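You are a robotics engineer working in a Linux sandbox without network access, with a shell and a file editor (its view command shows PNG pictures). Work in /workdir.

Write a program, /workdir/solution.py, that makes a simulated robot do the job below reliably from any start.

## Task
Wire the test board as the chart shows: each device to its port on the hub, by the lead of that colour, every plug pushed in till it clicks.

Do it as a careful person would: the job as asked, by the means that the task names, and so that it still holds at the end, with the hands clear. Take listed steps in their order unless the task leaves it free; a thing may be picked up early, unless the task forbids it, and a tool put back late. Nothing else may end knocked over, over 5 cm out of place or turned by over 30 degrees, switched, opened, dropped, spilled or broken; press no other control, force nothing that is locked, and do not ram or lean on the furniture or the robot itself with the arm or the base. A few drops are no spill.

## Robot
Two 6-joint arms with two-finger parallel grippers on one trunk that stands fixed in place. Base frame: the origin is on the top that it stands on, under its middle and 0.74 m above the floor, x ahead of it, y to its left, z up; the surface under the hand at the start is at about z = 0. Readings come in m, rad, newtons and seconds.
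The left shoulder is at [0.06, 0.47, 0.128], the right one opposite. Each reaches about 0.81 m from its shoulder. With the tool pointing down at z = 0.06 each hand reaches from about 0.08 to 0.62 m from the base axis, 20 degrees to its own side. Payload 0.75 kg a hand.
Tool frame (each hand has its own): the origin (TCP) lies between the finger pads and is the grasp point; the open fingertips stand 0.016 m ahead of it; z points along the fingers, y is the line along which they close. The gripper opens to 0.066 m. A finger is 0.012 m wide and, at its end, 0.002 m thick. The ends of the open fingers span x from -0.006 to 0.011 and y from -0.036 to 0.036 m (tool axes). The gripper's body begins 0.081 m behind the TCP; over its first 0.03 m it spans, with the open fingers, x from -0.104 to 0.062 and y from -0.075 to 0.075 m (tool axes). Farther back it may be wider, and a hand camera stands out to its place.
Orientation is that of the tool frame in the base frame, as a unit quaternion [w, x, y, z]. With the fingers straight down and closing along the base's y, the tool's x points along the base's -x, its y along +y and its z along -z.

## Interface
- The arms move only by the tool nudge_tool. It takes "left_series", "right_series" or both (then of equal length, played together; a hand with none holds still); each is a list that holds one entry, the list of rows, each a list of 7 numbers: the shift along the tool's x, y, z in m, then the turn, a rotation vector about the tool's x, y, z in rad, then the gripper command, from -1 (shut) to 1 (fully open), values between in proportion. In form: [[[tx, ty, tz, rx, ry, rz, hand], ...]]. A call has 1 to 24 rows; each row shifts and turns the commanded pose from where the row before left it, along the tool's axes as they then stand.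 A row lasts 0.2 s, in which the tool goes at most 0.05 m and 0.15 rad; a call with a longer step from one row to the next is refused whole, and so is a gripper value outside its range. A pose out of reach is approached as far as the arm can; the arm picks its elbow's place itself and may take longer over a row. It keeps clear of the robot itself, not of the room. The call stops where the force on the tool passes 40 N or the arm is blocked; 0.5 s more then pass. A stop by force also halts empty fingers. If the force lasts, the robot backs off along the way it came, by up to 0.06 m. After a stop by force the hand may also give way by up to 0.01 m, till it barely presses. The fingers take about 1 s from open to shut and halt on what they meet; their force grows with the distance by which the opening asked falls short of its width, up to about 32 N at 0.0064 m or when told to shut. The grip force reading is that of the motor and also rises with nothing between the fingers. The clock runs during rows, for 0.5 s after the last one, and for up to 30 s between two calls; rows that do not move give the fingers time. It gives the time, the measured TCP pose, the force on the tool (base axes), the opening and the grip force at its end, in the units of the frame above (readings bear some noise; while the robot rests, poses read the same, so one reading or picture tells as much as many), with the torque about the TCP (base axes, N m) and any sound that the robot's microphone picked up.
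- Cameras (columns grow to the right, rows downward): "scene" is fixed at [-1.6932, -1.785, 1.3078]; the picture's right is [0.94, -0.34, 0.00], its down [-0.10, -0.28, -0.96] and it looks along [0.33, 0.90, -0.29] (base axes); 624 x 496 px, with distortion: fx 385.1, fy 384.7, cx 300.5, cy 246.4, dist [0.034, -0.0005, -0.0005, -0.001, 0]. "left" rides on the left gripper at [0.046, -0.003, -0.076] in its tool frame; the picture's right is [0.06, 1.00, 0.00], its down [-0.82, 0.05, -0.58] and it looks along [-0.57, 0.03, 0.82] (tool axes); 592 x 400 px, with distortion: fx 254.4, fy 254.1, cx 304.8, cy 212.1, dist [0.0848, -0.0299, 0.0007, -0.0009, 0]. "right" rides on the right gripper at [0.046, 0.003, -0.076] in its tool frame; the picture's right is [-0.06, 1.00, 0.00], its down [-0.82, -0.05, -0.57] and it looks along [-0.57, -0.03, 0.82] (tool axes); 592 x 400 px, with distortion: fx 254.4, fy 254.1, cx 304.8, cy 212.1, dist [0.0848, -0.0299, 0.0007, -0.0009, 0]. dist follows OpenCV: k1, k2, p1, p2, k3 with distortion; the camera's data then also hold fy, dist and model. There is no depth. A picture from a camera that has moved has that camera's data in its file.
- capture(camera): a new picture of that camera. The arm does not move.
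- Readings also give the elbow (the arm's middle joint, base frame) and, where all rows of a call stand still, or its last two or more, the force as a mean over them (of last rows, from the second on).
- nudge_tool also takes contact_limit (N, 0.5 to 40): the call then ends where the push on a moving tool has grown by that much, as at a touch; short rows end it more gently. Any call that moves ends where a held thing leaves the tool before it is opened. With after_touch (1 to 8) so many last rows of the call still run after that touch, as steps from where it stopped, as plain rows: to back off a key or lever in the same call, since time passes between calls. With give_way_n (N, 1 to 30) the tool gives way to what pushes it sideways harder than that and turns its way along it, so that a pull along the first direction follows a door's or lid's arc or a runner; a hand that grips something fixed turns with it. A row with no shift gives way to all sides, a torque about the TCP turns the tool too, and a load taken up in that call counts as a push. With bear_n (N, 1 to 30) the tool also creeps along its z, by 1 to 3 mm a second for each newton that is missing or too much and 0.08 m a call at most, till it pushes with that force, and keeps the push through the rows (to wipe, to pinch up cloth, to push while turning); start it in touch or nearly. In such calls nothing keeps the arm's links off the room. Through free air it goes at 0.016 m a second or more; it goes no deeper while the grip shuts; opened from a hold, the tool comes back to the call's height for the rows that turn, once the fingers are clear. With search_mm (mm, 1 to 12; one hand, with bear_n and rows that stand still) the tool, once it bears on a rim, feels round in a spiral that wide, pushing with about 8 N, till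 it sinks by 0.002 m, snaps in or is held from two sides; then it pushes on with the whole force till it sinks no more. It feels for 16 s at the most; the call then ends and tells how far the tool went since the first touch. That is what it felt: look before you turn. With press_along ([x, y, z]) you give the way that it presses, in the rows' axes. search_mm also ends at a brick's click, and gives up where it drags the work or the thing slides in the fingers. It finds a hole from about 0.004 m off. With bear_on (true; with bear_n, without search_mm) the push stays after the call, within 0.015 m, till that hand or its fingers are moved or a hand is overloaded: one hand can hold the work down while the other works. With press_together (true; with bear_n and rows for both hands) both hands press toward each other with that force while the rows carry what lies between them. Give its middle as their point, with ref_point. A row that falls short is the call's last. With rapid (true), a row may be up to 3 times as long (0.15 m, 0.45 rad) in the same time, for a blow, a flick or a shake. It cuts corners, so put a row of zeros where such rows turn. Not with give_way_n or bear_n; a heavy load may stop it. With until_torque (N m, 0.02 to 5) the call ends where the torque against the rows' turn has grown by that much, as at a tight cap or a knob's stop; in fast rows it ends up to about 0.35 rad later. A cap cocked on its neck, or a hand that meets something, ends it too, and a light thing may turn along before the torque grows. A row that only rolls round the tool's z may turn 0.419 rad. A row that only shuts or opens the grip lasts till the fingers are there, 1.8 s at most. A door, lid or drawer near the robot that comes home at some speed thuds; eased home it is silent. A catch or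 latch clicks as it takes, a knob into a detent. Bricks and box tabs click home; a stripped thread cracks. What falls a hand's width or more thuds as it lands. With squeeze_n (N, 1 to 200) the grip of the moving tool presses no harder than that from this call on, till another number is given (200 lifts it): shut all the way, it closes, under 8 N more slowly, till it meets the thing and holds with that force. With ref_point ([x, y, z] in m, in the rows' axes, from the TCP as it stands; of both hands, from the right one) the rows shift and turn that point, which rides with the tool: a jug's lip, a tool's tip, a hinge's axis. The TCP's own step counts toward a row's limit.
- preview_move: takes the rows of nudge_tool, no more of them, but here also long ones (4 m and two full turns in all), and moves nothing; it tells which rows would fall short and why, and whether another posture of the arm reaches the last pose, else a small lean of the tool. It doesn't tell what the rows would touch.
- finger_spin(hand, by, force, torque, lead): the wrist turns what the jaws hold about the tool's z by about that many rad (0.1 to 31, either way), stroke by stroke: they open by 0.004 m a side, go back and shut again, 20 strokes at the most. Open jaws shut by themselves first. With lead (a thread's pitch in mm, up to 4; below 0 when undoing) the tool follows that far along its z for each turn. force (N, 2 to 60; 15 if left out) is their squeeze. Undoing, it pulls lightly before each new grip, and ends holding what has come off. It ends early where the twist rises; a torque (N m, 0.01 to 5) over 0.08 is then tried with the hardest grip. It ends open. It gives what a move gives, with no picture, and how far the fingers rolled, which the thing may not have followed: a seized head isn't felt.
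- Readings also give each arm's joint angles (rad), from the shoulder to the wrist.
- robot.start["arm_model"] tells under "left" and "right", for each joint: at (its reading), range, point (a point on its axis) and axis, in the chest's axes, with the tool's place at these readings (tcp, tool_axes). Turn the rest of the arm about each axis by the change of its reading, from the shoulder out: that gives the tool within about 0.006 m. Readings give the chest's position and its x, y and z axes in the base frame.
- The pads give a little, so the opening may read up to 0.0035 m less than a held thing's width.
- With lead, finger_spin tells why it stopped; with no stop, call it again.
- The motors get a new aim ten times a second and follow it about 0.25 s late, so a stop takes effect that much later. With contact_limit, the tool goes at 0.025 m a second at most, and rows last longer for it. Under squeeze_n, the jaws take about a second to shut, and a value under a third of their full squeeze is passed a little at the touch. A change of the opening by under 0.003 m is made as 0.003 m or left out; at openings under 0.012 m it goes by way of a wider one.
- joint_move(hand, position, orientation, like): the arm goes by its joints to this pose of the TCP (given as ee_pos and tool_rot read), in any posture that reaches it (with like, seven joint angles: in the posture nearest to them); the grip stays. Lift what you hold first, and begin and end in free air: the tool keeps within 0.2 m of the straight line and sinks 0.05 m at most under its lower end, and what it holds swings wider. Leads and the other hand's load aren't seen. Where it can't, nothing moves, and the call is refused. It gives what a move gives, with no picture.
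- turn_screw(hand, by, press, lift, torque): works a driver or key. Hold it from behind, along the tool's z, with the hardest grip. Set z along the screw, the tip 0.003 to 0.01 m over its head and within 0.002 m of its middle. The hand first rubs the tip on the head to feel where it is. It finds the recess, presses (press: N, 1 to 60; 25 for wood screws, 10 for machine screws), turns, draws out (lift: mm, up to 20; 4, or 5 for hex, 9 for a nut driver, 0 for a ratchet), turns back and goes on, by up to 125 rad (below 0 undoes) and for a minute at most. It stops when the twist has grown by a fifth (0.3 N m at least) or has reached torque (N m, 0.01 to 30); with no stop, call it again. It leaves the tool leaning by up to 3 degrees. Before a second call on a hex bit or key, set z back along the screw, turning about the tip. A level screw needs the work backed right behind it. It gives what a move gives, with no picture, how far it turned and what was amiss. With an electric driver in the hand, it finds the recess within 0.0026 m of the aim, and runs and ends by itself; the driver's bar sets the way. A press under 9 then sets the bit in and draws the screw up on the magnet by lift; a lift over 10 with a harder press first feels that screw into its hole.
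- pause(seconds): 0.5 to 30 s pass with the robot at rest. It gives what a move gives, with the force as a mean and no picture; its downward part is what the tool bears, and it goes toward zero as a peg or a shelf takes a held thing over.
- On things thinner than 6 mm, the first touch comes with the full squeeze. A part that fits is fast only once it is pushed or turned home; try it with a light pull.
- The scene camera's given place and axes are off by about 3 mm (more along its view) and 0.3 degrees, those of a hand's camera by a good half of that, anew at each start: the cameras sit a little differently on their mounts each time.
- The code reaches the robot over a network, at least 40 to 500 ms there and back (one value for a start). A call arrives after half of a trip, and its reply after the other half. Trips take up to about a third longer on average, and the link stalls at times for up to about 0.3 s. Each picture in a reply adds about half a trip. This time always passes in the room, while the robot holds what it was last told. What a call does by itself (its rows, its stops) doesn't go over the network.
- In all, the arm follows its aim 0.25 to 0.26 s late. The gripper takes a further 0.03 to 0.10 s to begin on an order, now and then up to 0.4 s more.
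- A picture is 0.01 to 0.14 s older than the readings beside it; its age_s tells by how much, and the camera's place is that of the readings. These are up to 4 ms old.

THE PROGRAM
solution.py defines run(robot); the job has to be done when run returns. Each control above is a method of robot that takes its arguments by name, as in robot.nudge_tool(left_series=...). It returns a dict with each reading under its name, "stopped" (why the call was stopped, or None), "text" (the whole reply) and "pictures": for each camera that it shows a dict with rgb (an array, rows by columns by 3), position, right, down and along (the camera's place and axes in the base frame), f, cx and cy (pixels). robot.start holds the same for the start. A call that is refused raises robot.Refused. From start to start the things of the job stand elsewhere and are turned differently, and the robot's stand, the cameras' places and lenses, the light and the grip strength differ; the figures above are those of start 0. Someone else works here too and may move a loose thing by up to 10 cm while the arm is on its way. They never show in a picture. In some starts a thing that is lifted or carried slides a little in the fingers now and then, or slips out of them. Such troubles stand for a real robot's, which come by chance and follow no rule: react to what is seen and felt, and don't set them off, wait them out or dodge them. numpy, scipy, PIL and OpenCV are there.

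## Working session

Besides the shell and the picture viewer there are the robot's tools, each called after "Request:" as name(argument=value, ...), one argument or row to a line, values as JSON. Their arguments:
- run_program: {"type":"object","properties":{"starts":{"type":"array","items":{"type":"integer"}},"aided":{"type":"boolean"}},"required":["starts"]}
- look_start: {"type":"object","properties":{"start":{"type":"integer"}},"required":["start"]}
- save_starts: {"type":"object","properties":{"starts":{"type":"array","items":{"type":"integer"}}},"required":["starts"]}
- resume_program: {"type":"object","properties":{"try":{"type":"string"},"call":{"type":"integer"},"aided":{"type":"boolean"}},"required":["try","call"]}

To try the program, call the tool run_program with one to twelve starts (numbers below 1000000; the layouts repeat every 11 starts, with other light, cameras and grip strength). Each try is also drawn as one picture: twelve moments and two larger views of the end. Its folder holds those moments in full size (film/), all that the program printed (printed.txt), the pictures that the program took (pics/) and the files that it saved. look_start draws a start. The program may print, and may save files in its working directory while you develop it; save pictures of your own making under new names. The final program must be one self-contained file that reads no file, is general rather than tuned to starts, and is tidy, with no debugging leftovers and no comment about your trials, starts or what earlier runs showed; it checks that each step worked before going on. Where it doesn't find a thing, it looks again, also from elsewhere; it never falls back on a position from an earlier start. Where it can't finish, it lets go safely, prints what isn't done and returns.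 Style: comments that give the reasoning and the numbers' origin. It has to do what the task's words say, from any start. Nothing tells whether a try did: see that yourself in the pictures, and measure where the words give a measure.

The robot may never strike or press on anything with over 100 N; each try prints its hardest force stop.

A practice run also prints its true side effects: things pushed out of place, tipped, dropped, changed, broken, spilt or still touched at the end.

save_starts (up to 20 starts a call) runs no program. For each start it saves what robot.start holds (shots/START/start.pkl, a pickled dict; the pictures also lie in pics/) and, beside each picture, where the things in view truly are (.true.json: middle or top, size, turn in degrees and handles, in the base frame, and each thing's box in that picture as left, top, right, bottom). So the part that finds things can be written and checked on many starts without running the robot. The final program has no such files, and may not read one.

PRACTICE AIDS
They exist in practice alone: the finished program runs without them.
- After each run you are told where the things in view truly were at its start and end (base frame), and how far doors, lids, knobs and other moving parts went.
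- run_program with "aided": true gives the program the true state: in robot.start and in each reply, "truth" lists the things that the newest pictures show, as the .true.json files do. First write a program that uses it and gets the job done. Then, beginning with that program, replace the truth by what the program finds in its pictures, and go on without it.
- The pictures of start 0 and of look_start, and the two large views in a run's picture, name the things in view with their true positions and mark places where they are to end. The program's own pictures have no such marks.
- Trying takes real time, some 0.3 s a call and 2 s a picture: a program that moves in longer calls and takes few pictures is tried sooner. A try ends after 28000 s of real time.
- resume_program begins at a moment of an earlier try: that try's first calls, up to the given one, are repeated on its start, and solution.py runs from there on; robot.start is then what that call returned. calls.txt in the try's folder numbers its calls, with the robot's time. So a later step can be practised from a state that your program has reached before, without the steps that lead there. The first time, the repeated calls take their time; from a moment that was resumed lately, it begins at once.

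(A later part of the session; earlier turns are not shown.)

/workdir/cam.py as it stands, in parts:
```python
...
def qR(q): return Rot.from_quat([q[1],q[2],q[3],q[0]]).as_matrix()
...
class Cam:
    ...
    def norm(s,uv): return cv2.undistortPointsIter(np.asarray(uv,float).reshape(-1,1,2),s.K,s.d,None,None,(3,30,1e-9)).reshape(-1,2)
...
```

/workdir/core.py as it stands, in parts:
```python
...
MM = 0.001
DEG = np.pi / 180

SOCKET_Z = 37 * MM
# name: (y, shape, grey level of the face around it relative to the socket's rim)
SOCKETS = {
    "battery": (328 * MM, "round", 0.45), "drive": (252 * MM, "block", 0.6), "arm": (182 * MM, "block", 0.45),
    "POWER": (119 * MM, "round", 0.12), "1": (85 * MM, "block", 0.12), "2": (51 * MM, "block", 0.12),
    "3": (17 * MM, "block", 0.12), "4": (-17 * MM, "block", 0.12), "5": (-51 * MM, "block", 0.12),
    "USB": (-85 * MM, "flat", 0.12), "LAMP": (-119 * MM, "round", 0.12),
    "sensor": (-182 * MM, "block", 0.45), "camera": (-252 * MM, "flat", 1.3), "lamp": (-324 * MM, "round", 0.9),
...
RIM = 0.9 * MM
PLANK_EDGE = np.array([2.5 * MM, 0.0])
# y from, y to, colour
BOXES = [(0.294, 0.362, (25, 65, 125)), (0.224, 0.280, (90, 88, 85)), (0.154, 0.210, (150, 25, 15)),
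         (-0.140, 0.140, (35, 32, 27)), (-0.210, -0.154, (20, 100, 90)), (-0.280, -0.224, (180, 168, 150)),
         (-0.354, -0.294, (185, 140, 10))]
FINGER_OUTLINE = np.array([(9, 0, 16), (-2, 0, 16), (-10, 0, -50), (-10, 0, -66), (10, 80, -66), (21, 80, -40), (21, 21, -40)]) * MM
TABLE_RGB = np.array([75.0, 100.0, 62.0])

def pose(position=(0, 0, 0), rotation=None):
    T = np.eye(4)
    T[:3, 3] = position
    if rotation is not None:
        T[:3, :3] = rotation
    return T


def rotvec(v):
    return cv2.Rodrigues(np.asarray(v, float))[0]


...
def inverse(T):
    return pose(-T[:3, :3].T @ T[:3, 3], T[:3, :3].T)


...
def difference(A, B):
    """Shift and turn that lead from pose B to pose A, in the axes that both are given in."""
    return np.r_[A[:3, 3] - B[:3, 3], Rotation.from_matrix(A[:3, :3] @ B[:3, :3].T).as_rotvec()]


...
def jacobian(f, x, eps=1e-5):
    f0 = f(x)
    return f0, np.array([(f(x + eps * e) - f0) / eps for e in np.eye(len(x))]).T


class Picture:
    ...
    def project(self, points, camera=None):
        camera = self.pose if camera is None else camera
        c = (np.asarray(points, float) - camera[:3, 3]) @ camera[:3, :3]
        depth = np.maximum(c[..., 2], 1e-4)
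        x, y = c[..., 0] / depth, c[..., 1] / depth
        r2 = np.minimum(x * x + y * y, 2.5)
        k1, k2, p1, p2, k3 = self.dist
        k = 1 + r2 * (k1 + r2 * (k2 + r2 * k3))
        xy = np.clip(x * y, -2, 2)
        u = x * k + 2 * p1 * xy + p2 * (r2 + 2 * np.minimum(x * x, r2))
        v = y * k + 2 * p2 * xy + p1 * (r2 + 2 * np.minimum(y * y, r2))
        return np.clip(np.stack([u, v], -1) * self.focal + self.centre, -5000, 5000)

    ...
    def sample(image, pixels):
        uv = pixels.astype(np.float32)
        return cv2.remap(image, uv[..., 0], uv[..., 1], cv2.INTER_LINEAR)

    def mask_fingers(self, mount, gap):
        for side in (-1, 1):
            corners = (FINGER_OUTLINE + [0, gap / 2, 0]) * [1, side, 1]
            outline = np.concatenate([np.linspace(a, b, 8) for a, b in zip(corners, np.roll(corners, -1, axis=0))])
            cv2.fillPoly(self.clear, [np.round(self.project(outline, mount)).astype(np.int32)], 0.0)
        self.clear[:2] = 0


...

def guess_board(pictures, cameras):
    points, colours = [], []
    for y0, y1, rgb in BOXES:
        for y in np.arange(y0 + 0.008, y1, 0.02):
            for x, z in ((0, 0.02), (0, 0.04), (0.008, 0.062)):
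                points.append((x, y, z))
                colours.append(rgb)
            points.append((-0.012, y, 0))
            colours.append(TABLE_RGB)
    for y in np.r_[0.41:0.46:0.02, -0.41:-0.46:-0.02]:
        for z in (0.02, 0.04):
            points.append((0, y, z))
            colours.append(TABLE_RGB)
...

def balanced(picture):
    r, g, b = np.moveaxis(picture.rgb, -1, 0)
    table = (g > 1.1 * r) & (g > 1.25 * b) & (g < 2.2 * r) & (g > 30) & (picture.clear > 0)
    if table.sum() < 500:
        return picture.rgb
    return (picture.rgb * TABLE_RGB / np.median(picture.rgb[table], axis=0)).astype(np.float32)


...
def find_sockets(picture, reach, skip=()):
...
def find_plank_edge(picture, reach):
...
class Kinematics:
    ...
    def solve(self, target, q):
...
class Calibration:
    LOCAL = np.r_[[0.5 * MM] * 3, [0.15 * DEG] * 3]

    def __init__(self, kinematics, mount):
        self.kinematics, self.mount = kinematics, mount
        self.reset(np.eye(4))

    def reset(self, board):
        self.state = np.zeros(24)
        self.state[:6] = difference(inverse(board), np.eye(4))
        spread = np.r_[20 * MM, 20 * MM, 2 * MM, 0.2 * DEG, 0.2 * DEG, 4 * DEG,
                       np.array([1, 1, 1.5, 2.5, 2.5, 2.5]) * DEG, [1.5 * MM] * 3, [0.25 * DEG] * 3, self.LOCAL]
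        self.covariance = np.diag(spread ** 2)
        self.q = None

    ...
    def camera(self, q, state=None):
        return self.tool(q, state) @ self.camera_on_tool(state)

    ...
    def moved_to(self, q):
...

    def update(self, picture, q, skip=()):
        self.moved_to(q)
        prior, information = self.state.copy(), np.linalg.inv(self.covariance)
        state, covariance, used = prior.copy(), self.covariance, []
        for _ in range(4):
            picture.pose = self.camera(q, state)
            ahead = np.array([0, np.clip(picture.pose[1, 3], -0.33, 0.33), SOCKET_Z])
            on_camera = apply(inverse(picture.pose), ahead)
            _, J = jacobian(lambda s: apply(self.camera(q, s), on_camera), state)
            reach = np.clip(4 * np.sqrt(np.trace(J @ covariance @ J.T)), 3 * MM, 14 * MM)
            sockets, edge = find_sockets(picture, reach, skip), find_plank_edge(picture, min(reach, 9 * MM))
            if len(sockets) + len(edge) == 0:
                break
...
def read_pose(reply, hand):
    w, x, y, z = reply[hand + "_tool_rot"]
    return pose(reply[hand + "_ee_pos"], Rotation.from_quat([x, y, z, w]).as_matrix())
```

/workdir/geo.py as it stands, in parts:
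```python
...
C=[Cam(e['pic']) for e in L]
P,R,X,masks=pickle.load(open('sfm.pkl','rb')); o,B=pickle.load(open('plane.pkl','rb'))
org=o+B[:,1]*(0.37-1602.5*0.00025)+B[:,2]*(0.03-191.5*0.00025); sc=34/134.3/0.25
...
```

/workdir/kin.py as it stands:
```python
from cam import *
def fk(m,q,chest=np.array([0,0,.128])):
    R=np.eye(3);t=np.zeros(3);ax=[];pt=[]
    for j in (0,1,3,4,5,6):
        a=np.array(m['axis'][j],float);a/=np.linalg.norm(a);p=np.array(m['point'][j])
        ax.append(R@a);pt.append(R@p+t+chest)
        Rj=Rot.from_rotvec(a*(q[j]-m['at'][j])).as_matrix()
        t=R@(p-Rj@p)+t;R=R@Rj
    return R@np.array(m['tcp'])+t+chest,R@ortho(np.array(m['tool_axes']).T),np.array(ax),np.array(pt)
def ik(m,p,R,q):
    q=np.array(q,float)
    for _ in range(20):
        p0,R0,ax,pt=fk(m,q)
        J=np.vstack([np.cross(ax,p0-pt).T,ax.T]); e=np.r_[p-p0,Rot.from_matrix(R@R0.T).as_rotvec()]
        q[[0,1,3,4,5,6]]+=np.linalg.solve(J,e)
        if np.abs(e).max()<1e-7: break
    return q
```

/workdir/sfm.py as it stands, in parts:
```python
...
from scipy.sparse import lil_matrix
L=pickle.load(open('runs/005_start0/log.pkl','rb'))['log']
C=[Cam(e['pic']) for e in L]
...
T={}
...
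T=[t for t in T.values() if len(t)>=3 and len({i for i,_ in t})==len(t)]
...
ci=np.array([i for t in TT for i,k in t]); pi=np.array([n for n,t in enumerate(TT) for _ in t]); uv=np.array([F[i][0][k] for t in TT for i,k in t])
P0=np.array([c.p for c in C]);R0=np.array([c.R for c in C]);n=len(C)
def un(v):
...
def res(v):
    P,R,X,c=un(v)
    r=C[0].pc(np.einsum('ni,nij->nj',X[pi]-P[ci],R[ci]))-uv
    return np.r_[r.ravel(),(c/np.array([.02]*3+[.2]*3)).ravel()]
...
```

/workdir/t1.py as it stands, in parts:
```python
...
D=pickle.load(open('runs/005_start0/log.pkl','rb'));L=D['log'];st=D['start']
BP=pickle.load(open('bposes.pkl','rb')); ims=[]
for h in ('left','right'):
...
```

View /workdir/v/a.png

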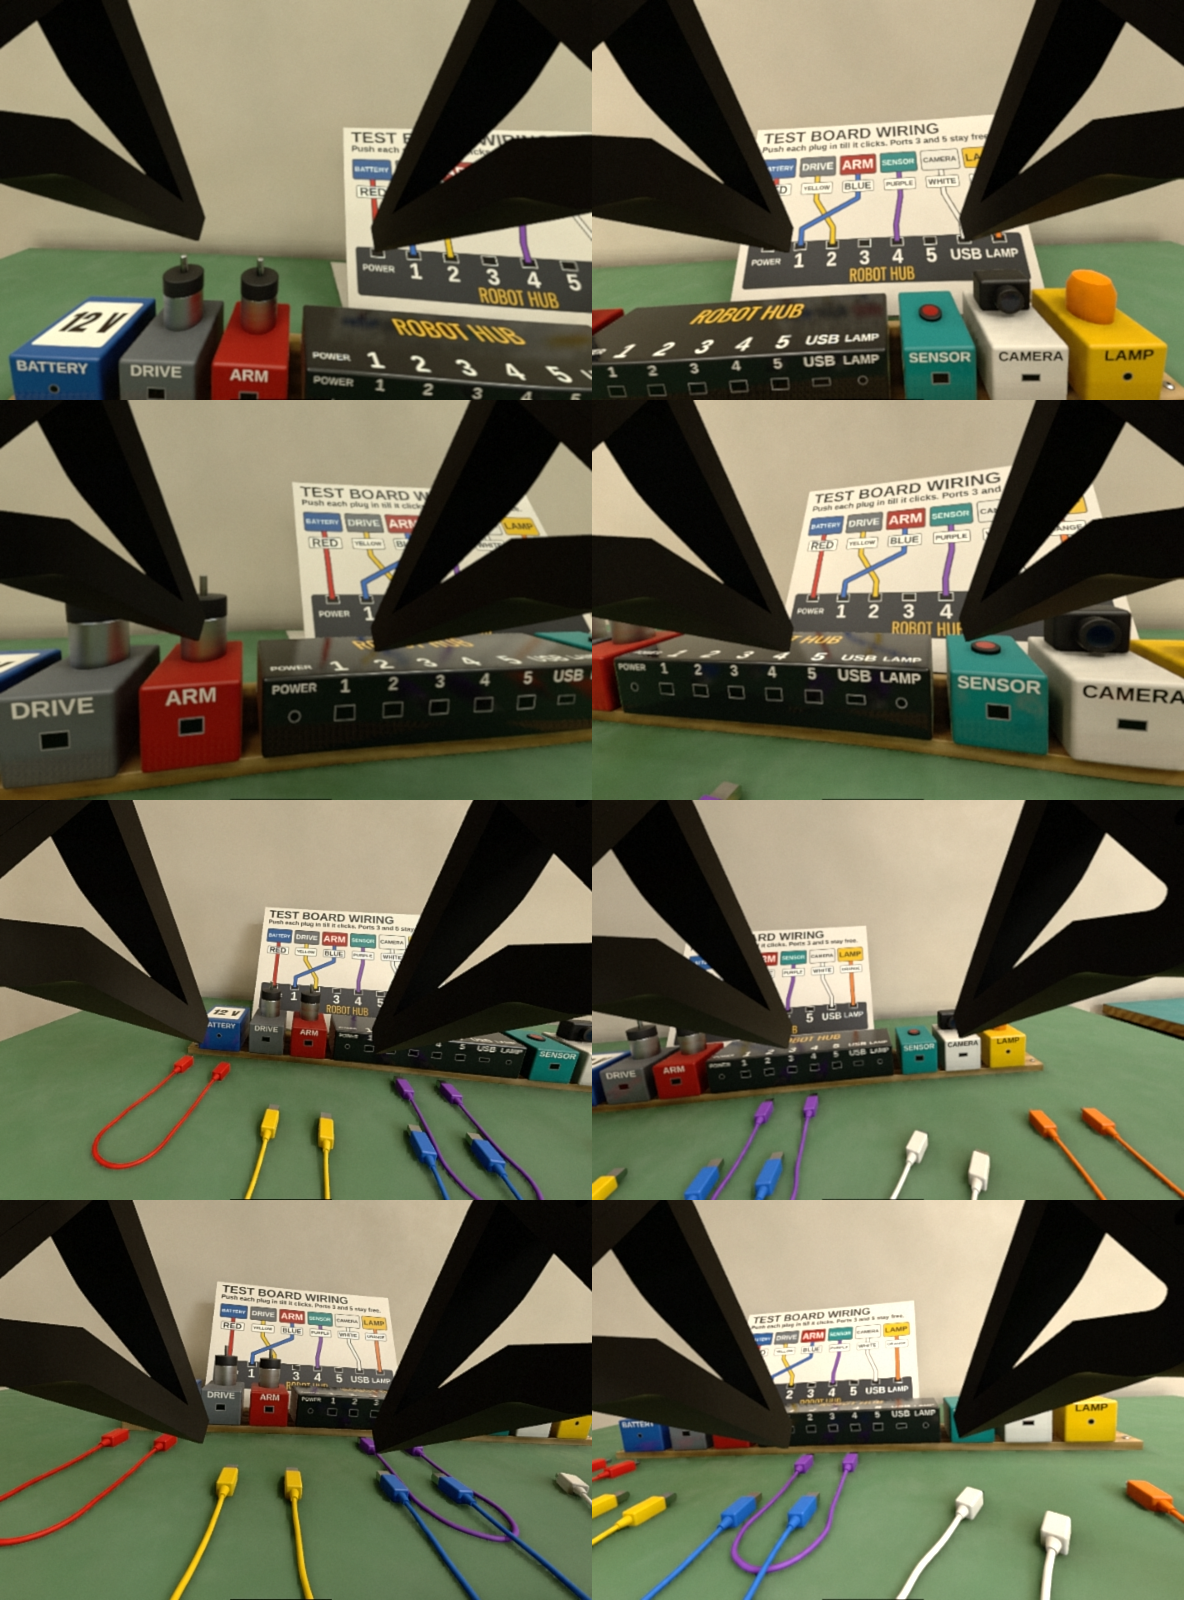

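```bash
cd /workdir; python3 - <<'EOF'
s=open('sfm.py').read()
s=s[:s.index("P0=np.array([c.p")]+"pickle.dump((X,ci,pi,uv),open('tracks.pkl','wb'))\n"
open('sfm_tr.py','w').write(s)
EOF
python3 sfm_tr.py
cat > ba2.py <<'EOF'
import pickle,warnings; warnings.simplefilter('ignore')
import core
from core import *
from scipy.optimize import least_squares
from scipy.sparse import lil_matrix
np.set_printoptions(precision=2, suppress=True, linewidth=170)
D=pickle.load(open('runs/005_start0/log.pkl','rb'));L=D['log'];st=D['start']
BP=pickle.load(open('bposes.pkl','rb')); _,ci,pi,uv=pickle.load(open('tracks.pkl','rb'))
_,_,X,_=pickle.load(open('sfm.pkl','rb')); o,B=pickle.load(open('plane.pkl','rb'))
org=o+B[:,1]*(0.37-1602.5*0.00025)+B[:,2]*(0.03-191.5*0.00025); X=(X-org)@B*34/134.3/0.25+[0,0,.037]
names=list(SOCKETS); S=[];E=[];Ps=[]
for i,e in enumerate(L):
    h=e['hand'];p=Picture(e['pic']); mount=inverse(read_pose(st,h))@Picture(st['pictures'][h]).reading
    p.mask_fingers(mount,.066); p.pose=pose(BP[i][0]+[0,0,.037],BP[i][1]); Ps.append(p)
    S+=[(i,names.index(s[0]),*s[2]) for s in find_sockets(p,.004) if s[3]>.8]
    E+=[(i,x[0][1],*x[1],*x[2]) for x in find_plank_edge(p,.004)]
S=np.array(S);E=np.array(E);si=S[:,0].astype(int);sk=S[:,1].astype(int);ei=E[:,0].astype(int)
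n=len(L);P0=np.array([p.pose[:3,3] for p in Ps]);R0=np.array([p.pose[:3,:3] for p in Ps]);Y0=np.array([v[0] for v in SOCKETS.values()])
I=np.eye(4)
def res(v,parts=False):
    c=v[:6*n].reshape(n,6);P=P0+c[:,:3];R=Rotation.from_rotvec(c[:,3:]).as_matrix()@R0; g=v[6*n:6*n+47]; X=v[6*n+47:].reshape(-1,3)
    pr=lambda Q,k:Ps[0].project(np.einsum('ni,nij->nj',Q-P[k],R[k]),I)
    so=np.c_[0*Y0,Y0,0*Y0+.037]+g[:42].reshape(14,3)
    r1=(pr(X[pi],ci)-uv).ravel(); r2=2*(pr(so[sk],si)-S[:,2:]).ravel()
    r3=.5*((pr(np.c_[0*ei+g[42],E[:,1],0*ei+g[43]],ei)-E[:,2:4])*E[:,4:]).sum(1)
    w=np.ones((14,3))*20;w[[3,10]]=1e5
    r4=np.r_[(g[:42].reshape(14,3)*w).ravel(),c[:,4].mean()*1e4]
    if parts: return r1,r2,r3,P,R,g,X
    return np.r_[r1,r2,r3,r4]
v=np.r_[np.zeros(6*n+47),X.ravel()];v[6*n+42]=.003
m=len(res(v));Sp=lil_matrix((m,len(v)),dtype=int);o=0
for k in range(2):
    for j in range(6): Sp[2*np.arange(len(ci))+k,6*ci+j]=1;Sp[2*len(ci)+2*np.arange(len(si))+k,6*si+j]=1
    for j in range(3): Sp[2*np.arange(len(ci))+k,6*n+47+3*pi+j]=1;Sp[2*len(ci)+2*np.arange(len(si))+k,6*n+3*sk+j]=1
o=2*len(ci)+2*len(si)
for j in range(6): Sp[o+np.arange(len(ei)),6*ei+j]=1
Sp[o:o+len(ei),6*n+42:6*n+44]=1;o+=len(ei)
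Sp[o+np.arange(42),6*n+np.arange(42)]=1;Sp[m-1,6*np.arange(n)+4]=1
from scipy.optimize._numdiff import approx_derivative,group_columns
from scipy.sparse import diags,identity
from scipy.sparse.linalg import spsolve
G=group_columns(Sp)
for it in range(15):
    r=res(v);J=approx_derivative(res,v,method='2-point',abs_step=1e-7,sparsity=(Sp,G));w=1/(1+(r/(2 if it<4 else .5))**2);w[-43:]=1
    H=(J.T@diags(w)@J);v=v-spsolve((H+identity(len(v))*1e-1).tocsc(),J.T@(w*r))
r1,r2,r3,P,R,g,X=res(v,True)
print([np.median(np.abs(r)) for r in (r1,r2/2,r3*2)]);print(1000*g[:42].reshape(14,3).T,1000*g[42:44])
f=X[(np.abs(X[:,0])<.002)&(X[:,2]>.045)&(X[:,2]<.063)];print('label x,z',1000*np.median(f,axis=0))
t=X[(X[:,0]>.006)&(X[:,0]<.08)&(np.abs(X[:,2]-.0625)<.002)];print('top',np.polyfit(t[:,0],t[:,2],1)*[57,1000])
pickle.dump((P,R),open('ba2.pkl','wb'))
EOF
time python3 ba2.py
cat > k3.py <<'EOF'
from kin import *
D=pickle.load(open('runs/005_start0/log.pkl','rb'));L=D['log']
C=[Cam(e['pic']) for e in L]
P,R=pickle.load(open('ba2.pkl','rb')); P=P+[.34,-.005,0]
for h in ('left','right'):
    m=D['start']['arm_model'][h]; A=[];b=[];prev=None;Q=[]
    for i,e in enumerate(L):
        if e['hand']!=h: continue
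        q=np.array(e['last'][h+'_joint angles']); p,Rt,ax,pt=fk(m,q)
        Rr=qR(e['last'][h+'_tool_rot']); pr=np.array(e['last'][h+'_ee_pos'])
        J=np.vstack([np.cross(ax,C[i].p-pt).T,ax.T])
        y=np.r_[P[i]-C[i].p,Rot.from_matrix(R[i]@C[i].R.T).as_rotvec()]
        cm=np.zeros((6,6));cm[:3,:3]=Rr;cm[3:,3:]=Rr
        g=np.eye(6);g[:3,3:]=np.cross(np.eye(3),C[i].p).T
        sg=np.sign(q-prev)[[0,1,3,4,5,6]] if prev is not None else np.zeros(6); prev=q
        coms=[(pt[1]+pt[2])/2,(pt[2]+pt[4])/2,pr-0.1*Rr[:,2]];ms=[1,1,1.]
        tau=np.array([sum(mm*ax[j]@np.cross(c-pt[j],[0,0,-9.8]) for k,(c,mm) in enumerate(zip(coms,ms)) if j<=(1,3,5)[k]) for j in range(6)])
        qq=q[[0,1,3,4,5,6]]
        ln=np.zeros((6,3));ln[:3]=np.array([pt[2]-pt[1],pt[4]-pt[2],pt[1]-pt[0]]).T
        A.append(dict(J=J,cam=cm,base=g,back=J*sg,flex=J*tau,gain=J*qq,ln=ln,sin=np.c_[J*np.sin(qq),J*np.cos(qq)],sgt=J*np.tanh(tau/.05)));b.append(y);Q.append((qq,J))
    W=np.array([1000]*3+[200]*3)
    for keys in (['J','base','cam'],['J','base','cam','flex'],['J','base','cam','back'],['J','base','cam','ln'],['J','base','cam','sgt'],['J','base','cam','gain'],['J','base','cam','sin'],['J','base','cam','flex','back','gain','ln']):
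        M=np.vstack([np.hstack([a[k] for k in keys])*W[:,None] for a in A[1:]]);y=np.concatenate([v*W for v in b[1:]])
        x=np.linalg.solve(M.T@M+np.eye(M.shape[1])*30,M.T@y); r=((y-M@x).reshape(-1,6)/W)
        print(h,keys[3:],'rms mm',np.round(1000*r[:,:3].std(0),2),'deg',np.round(np.degrees(r[:,3:].std(0)),2),np.round(1000*x[18:],1)[:24]); 
        if len(keys)==3: print(np.round(1000*x,1)); print(np.round([1000*np.linalg.solve(J,e) for (qq,J),e in zip(Q[1:],r)]).T)
EOF
python3 k3.py
```

```text
1017
[np.float64(0.09399360462771256), np.float64(0.03768947973134118), np.float64(0.08759707803277869)]
[[-0.01  0.   -0.03  0.    0.01  0.02  0.07  0.04  0.08  0.   -0.    0.01 -0.06 -0.06]
 [ 2.16  0.07  0.02 -0.    0.   -0.03 -0.01 -0.04 -0.04 -0.05  0.    0.06  0.09  0.29]
 [ 0.05  0.01  0.02  0.   -0.    0.01 -0.02 -0.03 -0.01 -0.02 -0.   -0.03 -0.05 -0.01]] [ 4.93 -2.45]
label x,z [ 0.19 85.13 55.41]
top [ 0.7  62.85]
left [] rms mm [0.2  0.25 0.16] deg [0.05 0.08 0.04] []
[ -4.5  -4.5   5.1  16.2  47.1 -18.9   7.1  -4.2  -5.8  -2.6  -9.2   0.9   2.5  -1.4  -2.6   0.8  -0.1 -16.6]
[[ 1.  3. -0.  1. -6. -1. -2.  1.  0. -1. -1. -0.  1.  0.  0.  1.  0.  0. -0. -0.  0.  0.  0. -0. -0. -0.  0.  0. -0.]
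 [ 1. -0. -3.  0. -0.  1. -0. -0. -1. -1.  0. -0.  1. -0. -1. -1. -0.  0. -1.  1. -0.  1.  1. -0.  0. -1.  1.  3.  1.]
 [-1.  3.  4. -1. -1. -1.  1. -0.  0.  1.  1.  0. -1.  0.  1.  1. -0.  0.  1. -2.  0. -0. -2.  1. -1.  2. -1. -6. -1.]
 [-3. -6.  0. -1.  7.  3.  1.  1.  0.  1.  0. -1. -0. -0. -0. -1. -0. -1.  0.  1.  0. -1. -0. -1.  0. -0.  0. -2. -0.]
 [ 0.  1. -4.  3.  1. -0. -2. -0.  1.  0. -1.  0.  0.  1. -0.  0.  1. -1. -1.  1. -0.  0.  1. -1.  1. -2.  0.  3.  0.]
 [ 3.  9. -1.  1. -9. -3. -4. -1. -0. -1. -1. -0.  1.  1.  1.  1.  0.  0.  0. -0.  0.  1. -0.  1.  1.  1. -0.  0. -0.]]
left ['flex'] rms mm [0.2  0.21 0.14] deg [0.05 0.08 0.04] [ 0.   0.2 -0.8 -2.6 -1.1 -7.4]
left ['back'] rms mm [0.21 0.24 0.15] deg [0.04 0.08 0.04] [-0.3  0.1  0.   0.4  0.1  0.2]
left ['ln'] rms mm [0.21 0.23 0.16] deg [0.05 0.08 0.04] [ 1.  -0.  -0.3]
left ['sgt'] rms mm [0.2  0.25 0.16] deg [0.05 0.08 0.04] [  0.   -2.2   2.5   0.   -0.2 -13.7]
left ['gain'] rms mm [0.21 0.2  0.14] deg [0.05 0.07 0.04] [-2.5  1.6  1.4  2.2  0.5  0.6]
left ['sin'] rms mm [0.21 0.2  0.14] deg [0.04 0.07 0.04] [-1.3  1.7  0.3  1.1 -1.6 -0.2  2.2 -0.5 -1.6  2.7 -1.4 -0.8]
left ['flex', 'back', 'gain', 'ln'] rms mm [0.2  0.2  0.12] deg [0.04 0.07 0.03] [ 0.   0.9 -0.9 -3.7 -1.5 -8.6 -0.1  0.1 -0.  -0.2  0.1 -0.  -3.1 -5.9 -0.6  1.1 -0.9 -0.1  1.5  1.3 -0.3]
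right [] rms mm [0.13 0.16 0.26] deg [0.03 0.04 0.04] []
[  4.6  -0.5  -0.7 -22.3   8.2  26.7  -4.5  -3.7  -7.3   0.3 -10.6   2.3  -0.7   1.9   0.6   2.4  -0.5  15.6]
[[-2.  0. -0.  1.  1.  1. -1. -0.  1. -0. -0. -0.  1. -0. -1.  0.  0. -0.  0. -0.  1. -0. -0.  0.  0.  0. -0. -0. -0.]
 [-0.  1. -0.  1.  1. -0.  1.  0.  0.  0.  0. -1.  0. -0. -1.  0. -0. -0. -0.  1.  1. -1.  0. -1.  2.  1. -0. -1. -1.]
 [ 0. -1.  1.  1. -4.  0. -1. -0.  0. -0. -0.  0.  0.  2.  1.  0.  1. -0.  1. -1. -0.  1. -0.  1. -2. -2.  1.  2.  0.]
 [ 2.  1.  1. -3.  1. -1. -1. -0. -3. -0. -1.  1. -3. -1.  1.  0. -1.  1. -1.  0. -1.  0.  1.  0. -1.  0.  0.  1.  0.]
 [-2.  2. -2. -1.  5.  0. -1. -1. -0. -1. -0. -1.  0. -1. -1.  1. -1.  1. -2.  0.  0. -0.  1. -1.  1.  2. -1. -1. -0.]
 [-4. -0. -2.  4.  1.  2.  1.  0.  3.  0. -0. -2.  2.  1. -1.  1.  0. -0.  1.  1.  1. -0. -1.  1.  1. -1. -1. -0. -1.]]
right ['flex'] rms mm [0.13 0.16 0.25] deg [0.03 0.04 0.04] [ 0.  -0.  -0.4 -0.6 -1.2  2.7]
right ['back'] rms mm [0.13 0.16 0.26] deg [0.04 0.04 0.04] [-0.1  0.  -0.1  0.2 -0.  -0.1]
right ['ln'] rms mm [0.13 0.15 0.25] deg [0.04 0.04 0.04] [-0.6  0.6 -0.3]
right ['sgt'] rms mm [0.13 0.17 0.26] deg [0.03 0.04 0.04] [ 0.  -0.3 -0.4 -0.2 -0.1  4.2]
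right ['gain'] rms mm [0.13 0.16 0.25] deg [0.04 0.04 0.04] [-0.4 -0.5 -0.4  1.4 -0.3  0.6]
right ['sin'] rms mm [0.13 0.16 0.24] deg [0.04 0.04 0.04] [-1.7  0.1 -1.1  1.7  3.3  1.4 -0.6  3.4  0.9  0.3  2.5 -0.4]
right ['flex', 'back', 'gain', 'ln'] rms mm [0.14 0.14 0.24] deg [0.04 0.04 0.04] [ 0.  -0.2 -0.8  1.4 -2.4 -0.2 -0.  -0.  -0.   0.1  0.1 -0.1 -1.2 -1.7 -3.5  1.9 -2.5  0.9  2.1  2.  -0.4]
real	0m31.805s
user	0m29.697s
sys	0m2.238s
```

```bash
cd /workdir; sed -i 's/"battery": (328 \* MM/"battery": (330 * MM/; s/SOCKET_Z = 37 \* MM/SOCKET_Z = 40 * MM/; s/PLANK_EDGE = np.array(\[2.5 \* MM, 0.0\])/PLANK_EDGE = np.array([4.5, 0.5]) * MM/; s/(0.294, 0.362, (25/(0.296, 0.364, (25/; s/for x, z in ((0, 0.02), (0, 0.04), (0.008, 0.062))/for x, z in ((0, 0.024), (0, 0.044), (0.008, 0.065))/; s/LOCAL = np.r_\[\[0.5 \* MM\] \* 3, \[0.15 \* DEG\] \* 3\]/LOCAL = np.r_[[0.35 * MM] * 3, [0.1 * DEG] * 3]/' core.py
cat > t2.py <<'EOF'
import pickle,time,sys,warnings; warnings.simplefilter('ignore')
from core import *
from cam import sheet,gam
np.set_printoptions(precision=1, suppress=True, linewidth=170)
ims=[];OUT={}
for s in range(11,22):
  D=pickle.load(open(f'runs/006_start{s}/log.pkl','rb'));L=D['log'];st=D['start']
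  for h in ('left','right'):
    K=Kinematics(st['arm_model'][h],pose(st['chest position']))
    mount=inverse(read_pose(st,h))@Picture(st['pictures'][h]).reading
    cal=Calibration(K,mount); first=True; line=''; rec=[]
    I=[i for i,e in enumerate(L) if e['hand']==h]
    for i in [I[k] for k in (2,1,0,3,4,5,6)]:
        e=L[i]
        p=Picture(e['pic']); p.mask_fingers(mount,e['last'][h+'_finger_gap'])
        q=K.solve(p.reading@inverse(mount),np.array(e['last'][h+'_joint angles'])[K.JOINTS])
        if first:
            sc,B=guess_board([p],[p.reading]); line+='%.0f '%sc; cal.reset(B)
        cal.debug=([],[],0,0)
        pr=cal.camera(q); u=cal.update(p,q); S,E,r,w=cal.debug
        d=difference(p.pose,pr); line+=' %d/%d/%d:%.1f'%(len(u),len(S),len(E),1000*np.linalg.norm(d[:3]))
        rec.append((i,q,p.pose))
        if len(u)>=4: first=False
    print(s,h[0],line,cal.state[:3]*1000,cal.state[5:12]/DEG); OUT[s,h]=(cal,rec)
pickle.dump(OUT,open('cal.pkl','wb'))
EOF
time python3 t2.py
```

```text
11 l 19  10/10/19:19.1 6/6/14:1.4 9/9/19:0.6 2/2/9:0.7 3/3/6:0.4 3/3/8:0.5 2/2/3:0.1 [-330.3   -0.5   -0.5] [ 0.3  0.1 -0.3  0.4  0.8  2.9 -0.4]
11 r 18  11/11/21:19.2 7/7/15:1.5 10/10/20:1.0 4/4/12:0.6 3/3/8:0.5 3/3/10:0.2 5/5/4:0.1 [-337.1    0.6   -0.5] [-0.7  1.1 -0.1  0.  -1.3  0.5  2.3]
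12 l 13  9/9/13:12.6 5/5/6:0.3 2/2/0:0.4 5/5/13:0.7 9/9/18:0.5 3/3/2:0.4 3/3/2:0.2 [-295.6   -2.    -0.4] [-0.7  0.4  0.2 -0.  -3.7  1.3  0.9]
12 r 16  10/10/19:8.8 7/7/11:0.5 10/10/0:1.2 6/6/15:0.4 9/9/20:0.4 3/3/5:0.2 5/5/4:0.3 [-312.2    1.4   -0.1] [ 1.1  0.1 -0.1 -0.3 -3.7 -1.9 -0.9]
13 l 21  6/6/23:39.0 7/7/20:2.6 13/13/27:1.3 3/3/9:1.0 6/6/9:0.9 5/5/14:0.9 4/4/6:0.5 [-409.5  -46.1    1. ] [-0.8 -1.8  0.2 -0.3  2.9 -1.9 -4.8]
13 r 22  7/7/24:26.5 6/6/15:0.2 11/11/21:0.7 2/2/7:0.9 4/4/10:0.5 3/3/10:0.6 3/3/6:0.1 [-398.4  -50.6    0.6] [ 0.1 -0.4  0.1  0.3  0.9 -1.1 -1.6]
14 l 16  8/8/17:35.9 3/3/7:0.8 6/6/7:1.7 3/3/10:1.4 5/5/13:0.8 1/1/4:0.2 1/1/2:0.3 [-299.5   99.    -1. ] [ 0.6  0.2  0.6 -0.5  0.1 -2.1  4.7]
14 r 18  10/10/18:48.2 9/9/15:2.9 10/10/11:0.6 8/8/19:0.8 7/7/19:1.2 4/4/7:0.2 6/6/2:0.3 [-290.5  103.2   -0.5] [-1.5  1.5 -0.3 -0.  -0.1 -2.3  4. ]
15 l 20  7/7/19:13.6 6/6/14:1.8 11/11/25:1.8 3/3/9:1.7 6/6/14:0.2 4/4/11:0.7 4/4/11:0.3 [-495.6   51.1    0. ] [ 0.6  0.1  0.4 -0.3  1.3 -1.1  1. ]
15 r 20  1/4/19:18.917  4/5/18:38.7 4/4/25:15.5 0/0/10:1.2 3/3/13:1.6 0/0/12:0.4 0/0/13:0.1 [-492.7   15.3   -0.6] [ 0.4  0.6 -0.3  0.  -2.8  1.2  2.8]
16 l 18  11/11/21:15.6 8/8/17:0.5 11/11/22:0.3 2/2/8:0.6 4/4/8:0.4 4/4/11:0.5 4/4/2:0.1 [-335.8  -49.2   -0.3] [ 0.3  0.  -0.  -0.   1.3  1.9 -2.9]
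16 r 18  8/8/24:48.3 6/6/15:2.6 10/10/20:2.4 2/2/7:1.2 3/3/9:0.7 3/3/8:0.5 3/3/6:0.4 [-364.4  -51.4    0.4] [ 2.  -1.2  0.3  0.3 -2.9 -1.7 -5.6]
17 l 21  5/5/25:46.4 8/8/18:9.1 12/12/25:1.8 3/3/8:0.8 6/6/14:0.6 3/3/11:0.2 3/3/11:0.2 [-494.4   50.1   -0. ] [-0.6  0.1  0.   0.2 -1.8  1.4 -0.4]
17 r 23  7/7/22:12.9 8/8/20:1.8 12/12/26:1.1 4/4/12:0.5 7/7/14:0.3 6/6/15:0.2 6/6/13:0.3 [-482.7   50.    -0.3] [-0.8  0.5 -0.2 -0.   0.9  2.   2.4]
18 l 23  11/11/22:10.5 7/7/16:0.6 11/11/21:0.5 2/2/11:0.4 4/4/7:0.5 3/3/10:0.5 5/5/4:0.2 [-347.7   -0.7   -0.4] [-0.5 -0.   0.4 -0.1 -1.4  0.  -1.6]
18 r 19  2/5/15:9.511  0/0/0:0.015  1/1/1:18.620  2/2/9:9.414  0/0/1:0.314  3/3/6:30.923  2/2/5:6.7 [-341.5  -44.    -0.3] [ 3.2  0.1  0.3  0.6 -1.3 -0.6 -0.2]
19 l 20  9/9/28:60.0 8/8/18:1.0 12/12/25:0.6 3/3/10:1.3 5/5/10:0.4 4/4/12:0.2 3/3/10:0.1 [-401.3    0.1   -0.3] [ 0.4  0.2  0.3 -0.3  0.7 -2.9  1.8]
19 r 16  13/13/26:54.9 8/8/17:1.5 11/11/23:0.5 3/3/8:2.3 5/5/9:0.5 3/3/10:0.2 2/2/10:0.4 [-393.4    4.8   -0.1] [-0.   1.5  0.3 -0.1 -5.1  0.5  3.4]
20 l 11  2/2/28:18.716  9/9/18:42.6 12/12/25:2.9 3/3/9:1.6 6/6/11:2.0 5/5/12:0.8 4/4/8:0.4 [-437.    -2.     0.3] [-0.1  0.4  0.5  0.4 -1.8  1.2 -1.3]
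20 r 17  4/4/13:53.8 6/6/17:2.7 9/9/23:1.7 3/3/9:1.6 6/6/12:0.2 5/5/13:0.6 5/5/12:0.5 [-442.5   -2.7    1.7] [-0.3 -1.1 -0.2  0.5  4.3 -0.1 -0.4]
21 l 11  0/0/18:5.09  0/0/0:0.019  0/1/9:9.710  0/0/4:11.412  3/3/8:53.212  0/0/5:22.314  0/0/5:16.5 [-358.7  -28.    -0. ] [-4.4  0.4  0.2  0.5 -0.2  1.1 -2. ]
21 r 15  3/5/25:33.212  11/11/21:77.4 13/13/27:4.1 4/4/9:2.3 7/7/12:1.0 6/6/13:0.6 6/6/9:0.2 [-407.2  100.9    0.4] [ 2.1 -0.7 -0.  -0.2 -4.2  1.7 -4.8]
real	2m49.328s
user	2m41.652s
sys	0m15.593s
```

```bash
cd /workdir; python3 - <<'EOF'
s=open('core.py').read()
a=s.index("def guess_board"); b=s.index("def balanced")
s=s[:a]+'''def guess_board(picture):
    points, colours = [], []
    for y0, y1, rgb in BOXES:
        for y in np.linspace(y0 + 0.007, y1 - 0.007, int((y1 - y0) / 0.03) + 2):
            points += [(0, y, 0.022), (0, y, 0.046), (0.006, y, 0.065), (0.004, y, 0.006), (-0.01, y, 0)]
            colours += [rgb, rgb, rgb, PLANK_RGB, TABLE_RGB]
    points, wanted = np.array(points, np.float32), np.log(np.array(colours, np.float32) + 15)
    image = np.log(balanced(picture) + 15)
    eye, axes = picture.reading[:3, 3], picture.reading[:3, :3]

    def poses(v):
        boards = Rotation.from_rotvec(v[:, 2:3] * [0, 0, 1]).as_matrix()
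        turns = boards.transpose(0, 2, 1) @ Rotation.from_rotvec(v[:, 3:6]).as_matrix() @ axes
        return np.einsum("nji,nj->ni", boards, eye - v[:, [0, 1, 6]]), turns

    def score(v):
        places, turns = poses(v)
        uv = picture.pixels((points - places[:, None].astype(np.float32)) @ turns.astype(np.float32))
        off = picture.sample(image, uv) - wanted
        light = off.mean(-1)
        miss = ((off - light[..., None]) ** 2).sum(-1) / 0.3 ** 2 + light ** 2 / 0.6 ** 2
        fit = ((np.exp(-miss / 2) - 0.3) * picture.sample(picture.clear, uv)).sum(1)
        return fit - 0.5 * ((v[:, 3:] / errors) ** 2).sum(1)

    errors = np.r_[[3 * DEG] * 3, 6 * MM]
    random = np.random.default_rng(0)
    v = np.c_[random.uniform([0.15, -0.25, -20 * DEG], [0.7, 0.25, 20 * DEG], (30000, 3)),
              random.normal(0, errors, (30000, 4))]
    for k in range(14):
        scores = score(v)
        best = v[np.argsort(-scores)[:max(20, int(400 * 0.75 ** k))]]
        a, b, c = (best[random.integers(len(best), size=2500)] for _ in range(3))
        jitter = random.normal(0, np.r_[10 * MM, 10 * MM, 1.5 * DEG, errors / 3], a.shape) * 0.82 ** k
        v = np.r_[best, a + jitter + (b - c) * random.choice([0, 0.5], (2500, 1))]
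    places, turns = poses(v[:1])
    return scores.max(), pose([v[0, 0], v[0, 1], 0], rotvec([0, 0, v[0, 2]])), pose(places[0], turns[0])


'''+s[b:]
s=s.replace('''        c = (np.asarray(points, float) - camera[:3, 3]) @ camera[:3, :3]
''','''        return self.pixels((np.asarray(points, float) - camera[:3, 3]) @ camera[:3, :3])

    def pixels(self, c):
''').replace("k1, k2, p1, p2, k3 = self.dist","k1, k2, p1, p2, k3 = self.dist.tolist()")
s=s.replace("TABLE_RGB = np","PLANK_RGB = (100, 75, 35)\nTABLE_RGB = np",1)
s=s.replace('''    def update(self, picture, q, skip=()):
        self.moved_to(q)
        prior, information = self.state.copy(), np.linalg.inv(self.covariance)
        state, covariance, used = prior.copy(), self.covariance, []
''','''    def update(self, picture, q, skip=(), guess=None):
        self.moved_to(q)
        prior, information = self.state.copy(), np.linalg.inv(self.covariance)
        state, covariance, used = prior.copy(), self.covariance, []
        for _ in range(0 if guess is None else 3):
            r, J = jacobian(lambda s: difference(self.camera(q, s), guess) / MM, state)
            state = state - np.linalg.solve(information + J.T @ J, J.T @ r + information @ (state - prior))
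''')
open('core.py','w').write(s)
s=open('t2.py').read()
s=s.replace("sc,B=guess_board([p],[p.reading]); line+='%.0f '%sc","sc,B,G=guess_board(p); line+=' [%.0f]'%sc").replace("u=cal.update(p,q)","u=cal.update(p,q,guess=G if first else None)").replace("len(u)>=4","len(u)>=6")
open('t2.py','w').write(s)
EOF
time python3 t2.py
```

```text
11 l  [43] 10/10/19:29.5 6/6/14:1.4 9/9/19:0.7 2/2/9:0.6 3/3/6:0.3 3/3/8:0.5 2/2/3:0.1 [-335.5    0.2   -0.5] [-0.3 -0.5 -0.3  0.4  0.8  2.9 -0.3]
11 r  [48] 11/11/21:13.2 7/7/15:0.9 10/10/20:0.4 4/4/12:0.7 3/3/8:0.4 3/3/10:0.3 5/5/4:0.2 [-345.1   -0.6   -0.5] [ 0.4  0.1 -0.1  0.  -1.3  0.5  2.4]
12 l  [37] 9/9/13:30.7 5/5/6:0.9 2/2/0:0.4 5/5/13:0.8 9/9/18:0.4 3/3/2:0.4 3/3/3:0.2 [-306.1   -0.1   -0.4] [-2.  -0.8  0.2 -0.  -3.7  1.3  0.9]
12 r  [45] 10/10/19:18.0 7/7/11:1.0 10/10/0:1.7 6/6/15:0.4 9/9/20:0.4 3/3/5:0.2 5/5/4:0.3 [-319.6    0.2   -0.1] [ 2.  -0.8 -0.1 -0.3 -3.8 -1.9 -0.9]
13 l  [42] 6/6/22:34.2 7/7/20:1.5 13/13/27:0.8 3/3/9:0.9 6/6/9:0.9 5/5/14:0.7 4/4/6:0.4 [-398.4  -47.8    1.1] [ 0.5 -0.5  0.2 -0.2  2.9 -1.9 -4.8]
13 r  [37] 7/7/24:14.4 6/6/15:0.2 11/11/21:0.9 2/2/7:1.1 4/4/10:0.4 3/3/10:0.6 3/3/6:0.1 [-398.8  -50.8    0.6] [ 0.1 -0.4  0.1  0.3  0.9 -1.1 -1.6]
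14 l  [39] 8/8/17:34.2 3/3/7:1.0 6/6/7:0.4 3/3/10:0.6 5/5/13:0.6 1/1/5:0.3 1/1/3:0.1 [-304.    99.7   -1. ] [-0.  -0.3  0.6 -0.5  0.2 -2.   4.7]
14 r  [40] 10/10/18:24.6 9/9/15:2.0 10/10/11:0.5 8/8/19:0.3 7/7/19:0.9 4/4/7:0.3 6/6/2:0.3 [-299.4  102.    -0.4] [-0.4  0.4 -0.3 -0.1 -0.1 -2.3  4. ]
15 l  [43] 7/7/19:10.1 6/6/14:1.9 11/11/25:1.5 3/3/9:1.5 6/6/14:0.2 4/4/11:0.8 4/4/11:0.3 [-497.3   51.4   -0. ] [ 0.4 -0.1  0.4 -0.3  1.3 -1.1  1. ]
15 r  [54] 10/10/28:7.9 10/10/21:1.0 13/13/28:0.8 5/5/12:0.3 8/8/13:0.6 6/6/14:0.4 5/5/13:0.2 [-498.    50.1   -1. ] [ 1.   0.  -0.4  0.1 -2.8  1.1  2.8]
16 l  [44] 11/11/21:12.2 8/8/17:0.4 11/11/22:0.5 2/2/8:0.8 4/4/8:0.4 4/4/11:0.5 4/4/2:0.1 [-336.7  -49.2   -0.3] [ 0.2 -0.1 -0.  -0.   1.3  1.9 -2.9]
16 r  [49] 8/8/24:6.9 6/6/15:2.1 10/10/20:1.8 2/2/7:1.6 3/3/9:0.7 3/3/8:0.5 3/3/6:0.2 [-362.3  -50.4    0.3] [ 1.8 -0.9  0.3  0.3 -2.9 -1.7 -5.6]
17 l  [49] 6/6/25:11.7 8/8/18:1.1 12/12/25:0.7 3/3/8:1.2 6/6/14:0.5 3/3/11:0.2 3/3/11:0.2 [-496.2   49.8   -0.1] [-0.8 -0.1  0.   0.2 -1.8  1.4 -0.4]
17 r  [45] 7/7/22:22.5 8/8/20:2.2 12/12/26:1.6 4/4/12:0.4 7/7/14:0.4 6/6/15:0.2 6/6/13:0.3 [-482.6   50.3   -0.3] [-0.8  0.5 -0.2  0.   0.9  2.   2.4]
18 l  [52] 11/11/22:9.2 7/7/16:0.6 11/11/21:0.5 2/2/11:0.5 4/4/7:0.5 3/3/10:0.5 5/5/4:0.2 [-348.6   -0.7   -0.4] [-0.6 -0.1  0.4 -0.1 -1.4  0.  -1.6]
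18 r  [48] 4/4/16:31.6 [28] 6/6/9:23.3 9/9/0:2.1 2/2/8:0.9 3/3/8:1.4 3/3/7:0.9 2/2/6:0.3 [-340.6    0.6   -0.3] [ 1.5 -0.1  0.3  0.6 -4.4  3.8  0.3]
19 l  [46] 9/9/28:17.9 8/8/18:1.0 12/12/25:0.7 3/3/10:0.7 5/5/10:0.2 4/4/12:0.3 3/3/10:0.2 [-404.2    0.7   -0.4] [ 0.1 -0.2  0.3 -0.3  0.7 -2.9  1.8]
19 r  [56] 13/13/26:15.6 8/8/17:0.8 11/11/23:0.8 3/3/8:2.1 5/5/9:0.3 3/3/10:0.3 2/2/10:0.4 [-405.     3.     0.1] [ 1.5  0.1  0.4 -0.1 -5.   0.5  3.5]
20 l  [42] 7/7/27:4.3 9/9/18:3.2 12/12/25:1.2 3/3/9:0.3 6/6/11:1.2 5/5/12:0.5 4/4/8:0.4 [-442.6   -2.1    0.3] [-0.7 -0.3  0.4  0.3 -1.8  1.2 -1.3]
20 r  [34] 0/1/17:10.6 [36] 1/4/17:90.2 [39] 9/9/23:25.4 3/3/9:1.5 6/6/12:1.0 5/5/13:0.9 5/5/12:0.7 [-438.2   -1.2    1.6] [-0.8 -0.6 -0.2  0.4  4.3 -0.1 -0.4]
21 l  [43] 11/11/25:39.2 6/6/14:1.2 9/9/19:1.2 1/1/3:0.7 3/3/8:0.5 2/2/5:0.2 2/2/5:0.4 [-416.5   99.9   -0.6] [-3.7 -0.7  0.6 -0.3 -9.   2.4 -0.2]
21 r  [44] 10/10/26:10.0 11/11/21:0.7 13/13/27:1.3 4/4/9:0.5 7/7/12:0.6 6/6/13:0.6 6/6/9:0.1 [-408.6   99.9    0.3] [ 2.2 -0.8 -0.1 -0.1 -4.2  1.6 -4.7]
real	2m24.410s
user	1m29.150s
sys	0m59.107s
```

```bash
cd /workdir; cat > t3.py <<'EOF'
import pickle,warnings; warnings.simplefilter('ignore')
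from core import *
from cam import sheet,gam
np.set_printoptions(precision=2, suppress=True, linewidth=170)
OUT=pickle.load(open('cal.pkl','rb')); cols={}; ims=[]
for (s,h),(cal,rec) in OUT.items():
    L=pickle.load(open(f'runs/006_start{s}/log.pkl','rb'))['log']
    B=np.round((cal.state[:2])/[.001,.05])*[.001,.05]
    for i,q,T in rec[3:]:
        e=L[i];p=Picture(e['pic']);p.mask_fingers(cal.mount,.066);p.pose=T; im=balanced(p)
        if i in(10,11): 
            r, g, b = np.moveaxis(p.rgb, -1, 0); tb=(g > 1.1 * r) & (g > 1.25 * b) & (g < 2.2 * r) & (g > 30) & (p.clear > 0)
            cols.setdefault('table',[]).append(np.median(p.rgb[tb],0))
        hsv=cv2.cvtColor(im,cv2.COLOR_RGB2HSV)
        for t in e['truth']:
            if 'plug' not in t['name']: continue
            c=np.r_[np.array(t['centre'][:2])+B,.007]; 
            G=c+np.stack(np.broadcast_arrays(np.linspace(-.02,.02,20)[:,None],np.linspace(-.015,.015,15)[None],0),-1)
            uv=p.project(G)
            if p.sample(p.clear,uv).min()<1: continue
            px=hsv[np.int32(uv[...,1]),np.int32(uv[...,0])].reshape(-1,3); n=t['name'].split()[0]
            px=px[((px[:,0]<70)|(px[:,0]>170))&(px[:,1]>.3)] if n!='white' else px[px[:,2]>130]
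            if len(px)>30: px[:,0]=(px[:,0]+30)%360-30; cols.setdefault(n,[]).append(np.median(px,0))
for n,v in cols.items(): print(n,len(v)); print(np.percentile(v,[0,5,50,95,100],axis=0).T)
EOF
python3 t3.py
```

```text
red 41
[[  5.55   6.51   8.75  10.94  12.09]
 [  0.73   0.79   0.86   0.91   0.93]
 [ 93.42 109.69 136.42 157.85 163.47]]
blue 42
[[206.11 206.9  208.7  210.93 213.29]
 [  0.47   0.49   0.63   0.75   0.78]
 [ 76.54  86.03 123.73 141.25 142.87]]
table 22
[[ 87.    90.35 111.5  137.3  144.  ]
 [111.   111.55 136.   163.5  165.  ]
 [ 77.    81.1   97.   119.75 120.  ]]
yellow 43
[[ 49.41  49.53  51.79  63.26  66.1 ]
 [  0.63   0.63   0.87   0.94   0.94]
 [119.74 139.79 169.75 194.54 199.14]]
white 48
[[ 64.34  65.8   78.89  98.44 101.08]
 [  0.14   0.17   0.23   0.25   0.25]
 [137.27 144.75 169.44 195.25 217.12]]
orange 17
[[ 29.99  30.56  31.9   39.53  40.21]
 [  0.57   0.59   0.68   0.91   0.93]
 [ 87.21 120.36 144.27 159.35 163.71]]
purple 39
[[281.27 283.5  286.17 287.79 287.93]
 [  0.38   0.41   0.45   0.49   0.51]
 [ 70.78  78.98 101.16 115.67 118.9 ]]
```

```bash
cd /workdir; sed -i 's/im=balanced(p)/im=(p.rgb*136\/np.median(p.rgb[...,1][(p.rgb[...,1]>1.1*p.rgb[...,0])\&(p.rgb[...,1]>1.25*p.rgb[...,2])\&(p.clear>0)])).astype(np.float32)/; s/px\[px\[:,2\]>130\]/px[(px[:,2]>150)\&(px[:,0]<70)]/' t3.py; python3 t3.py; python3 -c "
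from cam import *
for s in range(11):
  d=pickle.load(open(f'shots/{s}/start.pkl','rb'))
  o=[]
  for h in ('left','right'):
    im=d['pictures'][h]['rgb'].astype(np.float32); hsv=cv2.cvtColor(im,cv2.COLOR_RGB2HSV); m=(hsv[...,0]>70)&(hsv[...,0]<160)&(hsv[...,2]>50)&(hsv[...,1]>.15)
    o.append(np.percentile(hsv[m],[2,50,98],axis=0).T.round(2).ravel())
  print(*o)
"
```

```text
red 41
[[  4.78   5.37   7.01   9.3   10.42]
 [  0.72   0.76   0.85   0.91   0.93]
 [141.   156.99 195.74 220.03 242.39]]
blue 42
[[211.85 213.5  215.31 217.81 218.2 ]
 [  0.51   0.54   0.65   0.77   0.78]
 [115.08 125.48 188.48 223.55 240.27]]
table 22
[[ 87.    90.35 111.5  137.3  144.  ]
 [111.   111.55 136.   163.5  165.  ]
 [ 77.    81.1   97.   119.75 120.  ]]
yellow 43
[[ 45.8   46.14  48.62  53.39  59.17]
 [  0.56   0.6    0.85   0.93   0.94]
 [144.56 209.89 244.2  276.37 283.23]]
white 49
[[  0.    36.45  46.36  60.    60.  ]
 [  0.     0.01   0.14   0.18   0.24]
 [167.79 200.19 232.75 271.76 295.93]]
orange 17
[[ 26.26  26.35  27.46  29.51  30.25]
 [  0.55   0.56   0.68   0.9    0.93]
 [126.96 182.29 215.95 234.68 236.52]]
purple 39
[[272.48 273.27 282.15 291.63 292.9 ]
 [  0.44   0.48   0.53   0.57   0.57]
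 [110.18 117.89 161.97 184.07 190.15]]
[ 86.    96.59 102.44   0.23   0.31   0.47  67.   119.   154.  ] [ 82.82  93.85 103.45   0.22   0.28   0.51  58.   119.   148.  ]
[ 75.65  84.71  90.59   0.25   0.3    0.38 106.   164.   191.  ] [ 75.65  92.43 142.5    0.22   0.29   0.46  67.   126.   157.  ]
[ 90.    99.47 103.08   0.27   0.32   0.44  70.   113.   136.  ] [ 92.31 110.32 117.93   0.21   0.26   0.41  65.   124.   149.  ]
[ 81.    97.71 102.44   0.23   0.28   0.37  74.   124.   147.  ] [ 83.72 103.64 109.41   0.22   0.27   0.38  77.   159.   176.  ]
[ 78.46 102.86 109.66   0.23   0.28   0.36  65.   137.   154.  ] [ 84.32 105.79 111.43   0.21   0.25   0.32  58.   160.   182.  ]
[ 92.14 108.39 114.38   0.22   0.26   0.36  68.   121.   140.  ] [ 81.43 100.54 124.75   0.23   0.29   0.42  71.   122.   149.  ]
[ 84.    94.05 100.     0.26   0.3    0.38  88.   128.   143.  ] [ 83.33  94.29  99.55   0.25   0.28   0.36  94.   147.   162.  ]
[ 90.    97.5  104.12   0.23   0.28   0.4   60.   112.   127.  ] [ 85.16  96.43 107.14   0.21   0.26   0.41  67.   130.   149.  ]
[ 78.46  92.31  98.71   0.25   0.31   0.5   60.   126.   165.  ] [ 85.71  96.32 102.35   0.25   0.29   0.48  58.   116.   133.  ]
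[ 78.62  85.33  91.5    0.29   0.33   0.43  85.   141.   161.  ] [ 80.    91.36  99.13   0.27   0.31   0.41  82.   141.   162.  ]
[102.5  120.   127.83   0.18   0.22   0.3   77.   130.   151.  ] [100.91 120.   130.     0.17   0.22   0.35  60.   164.   190.  ]
```

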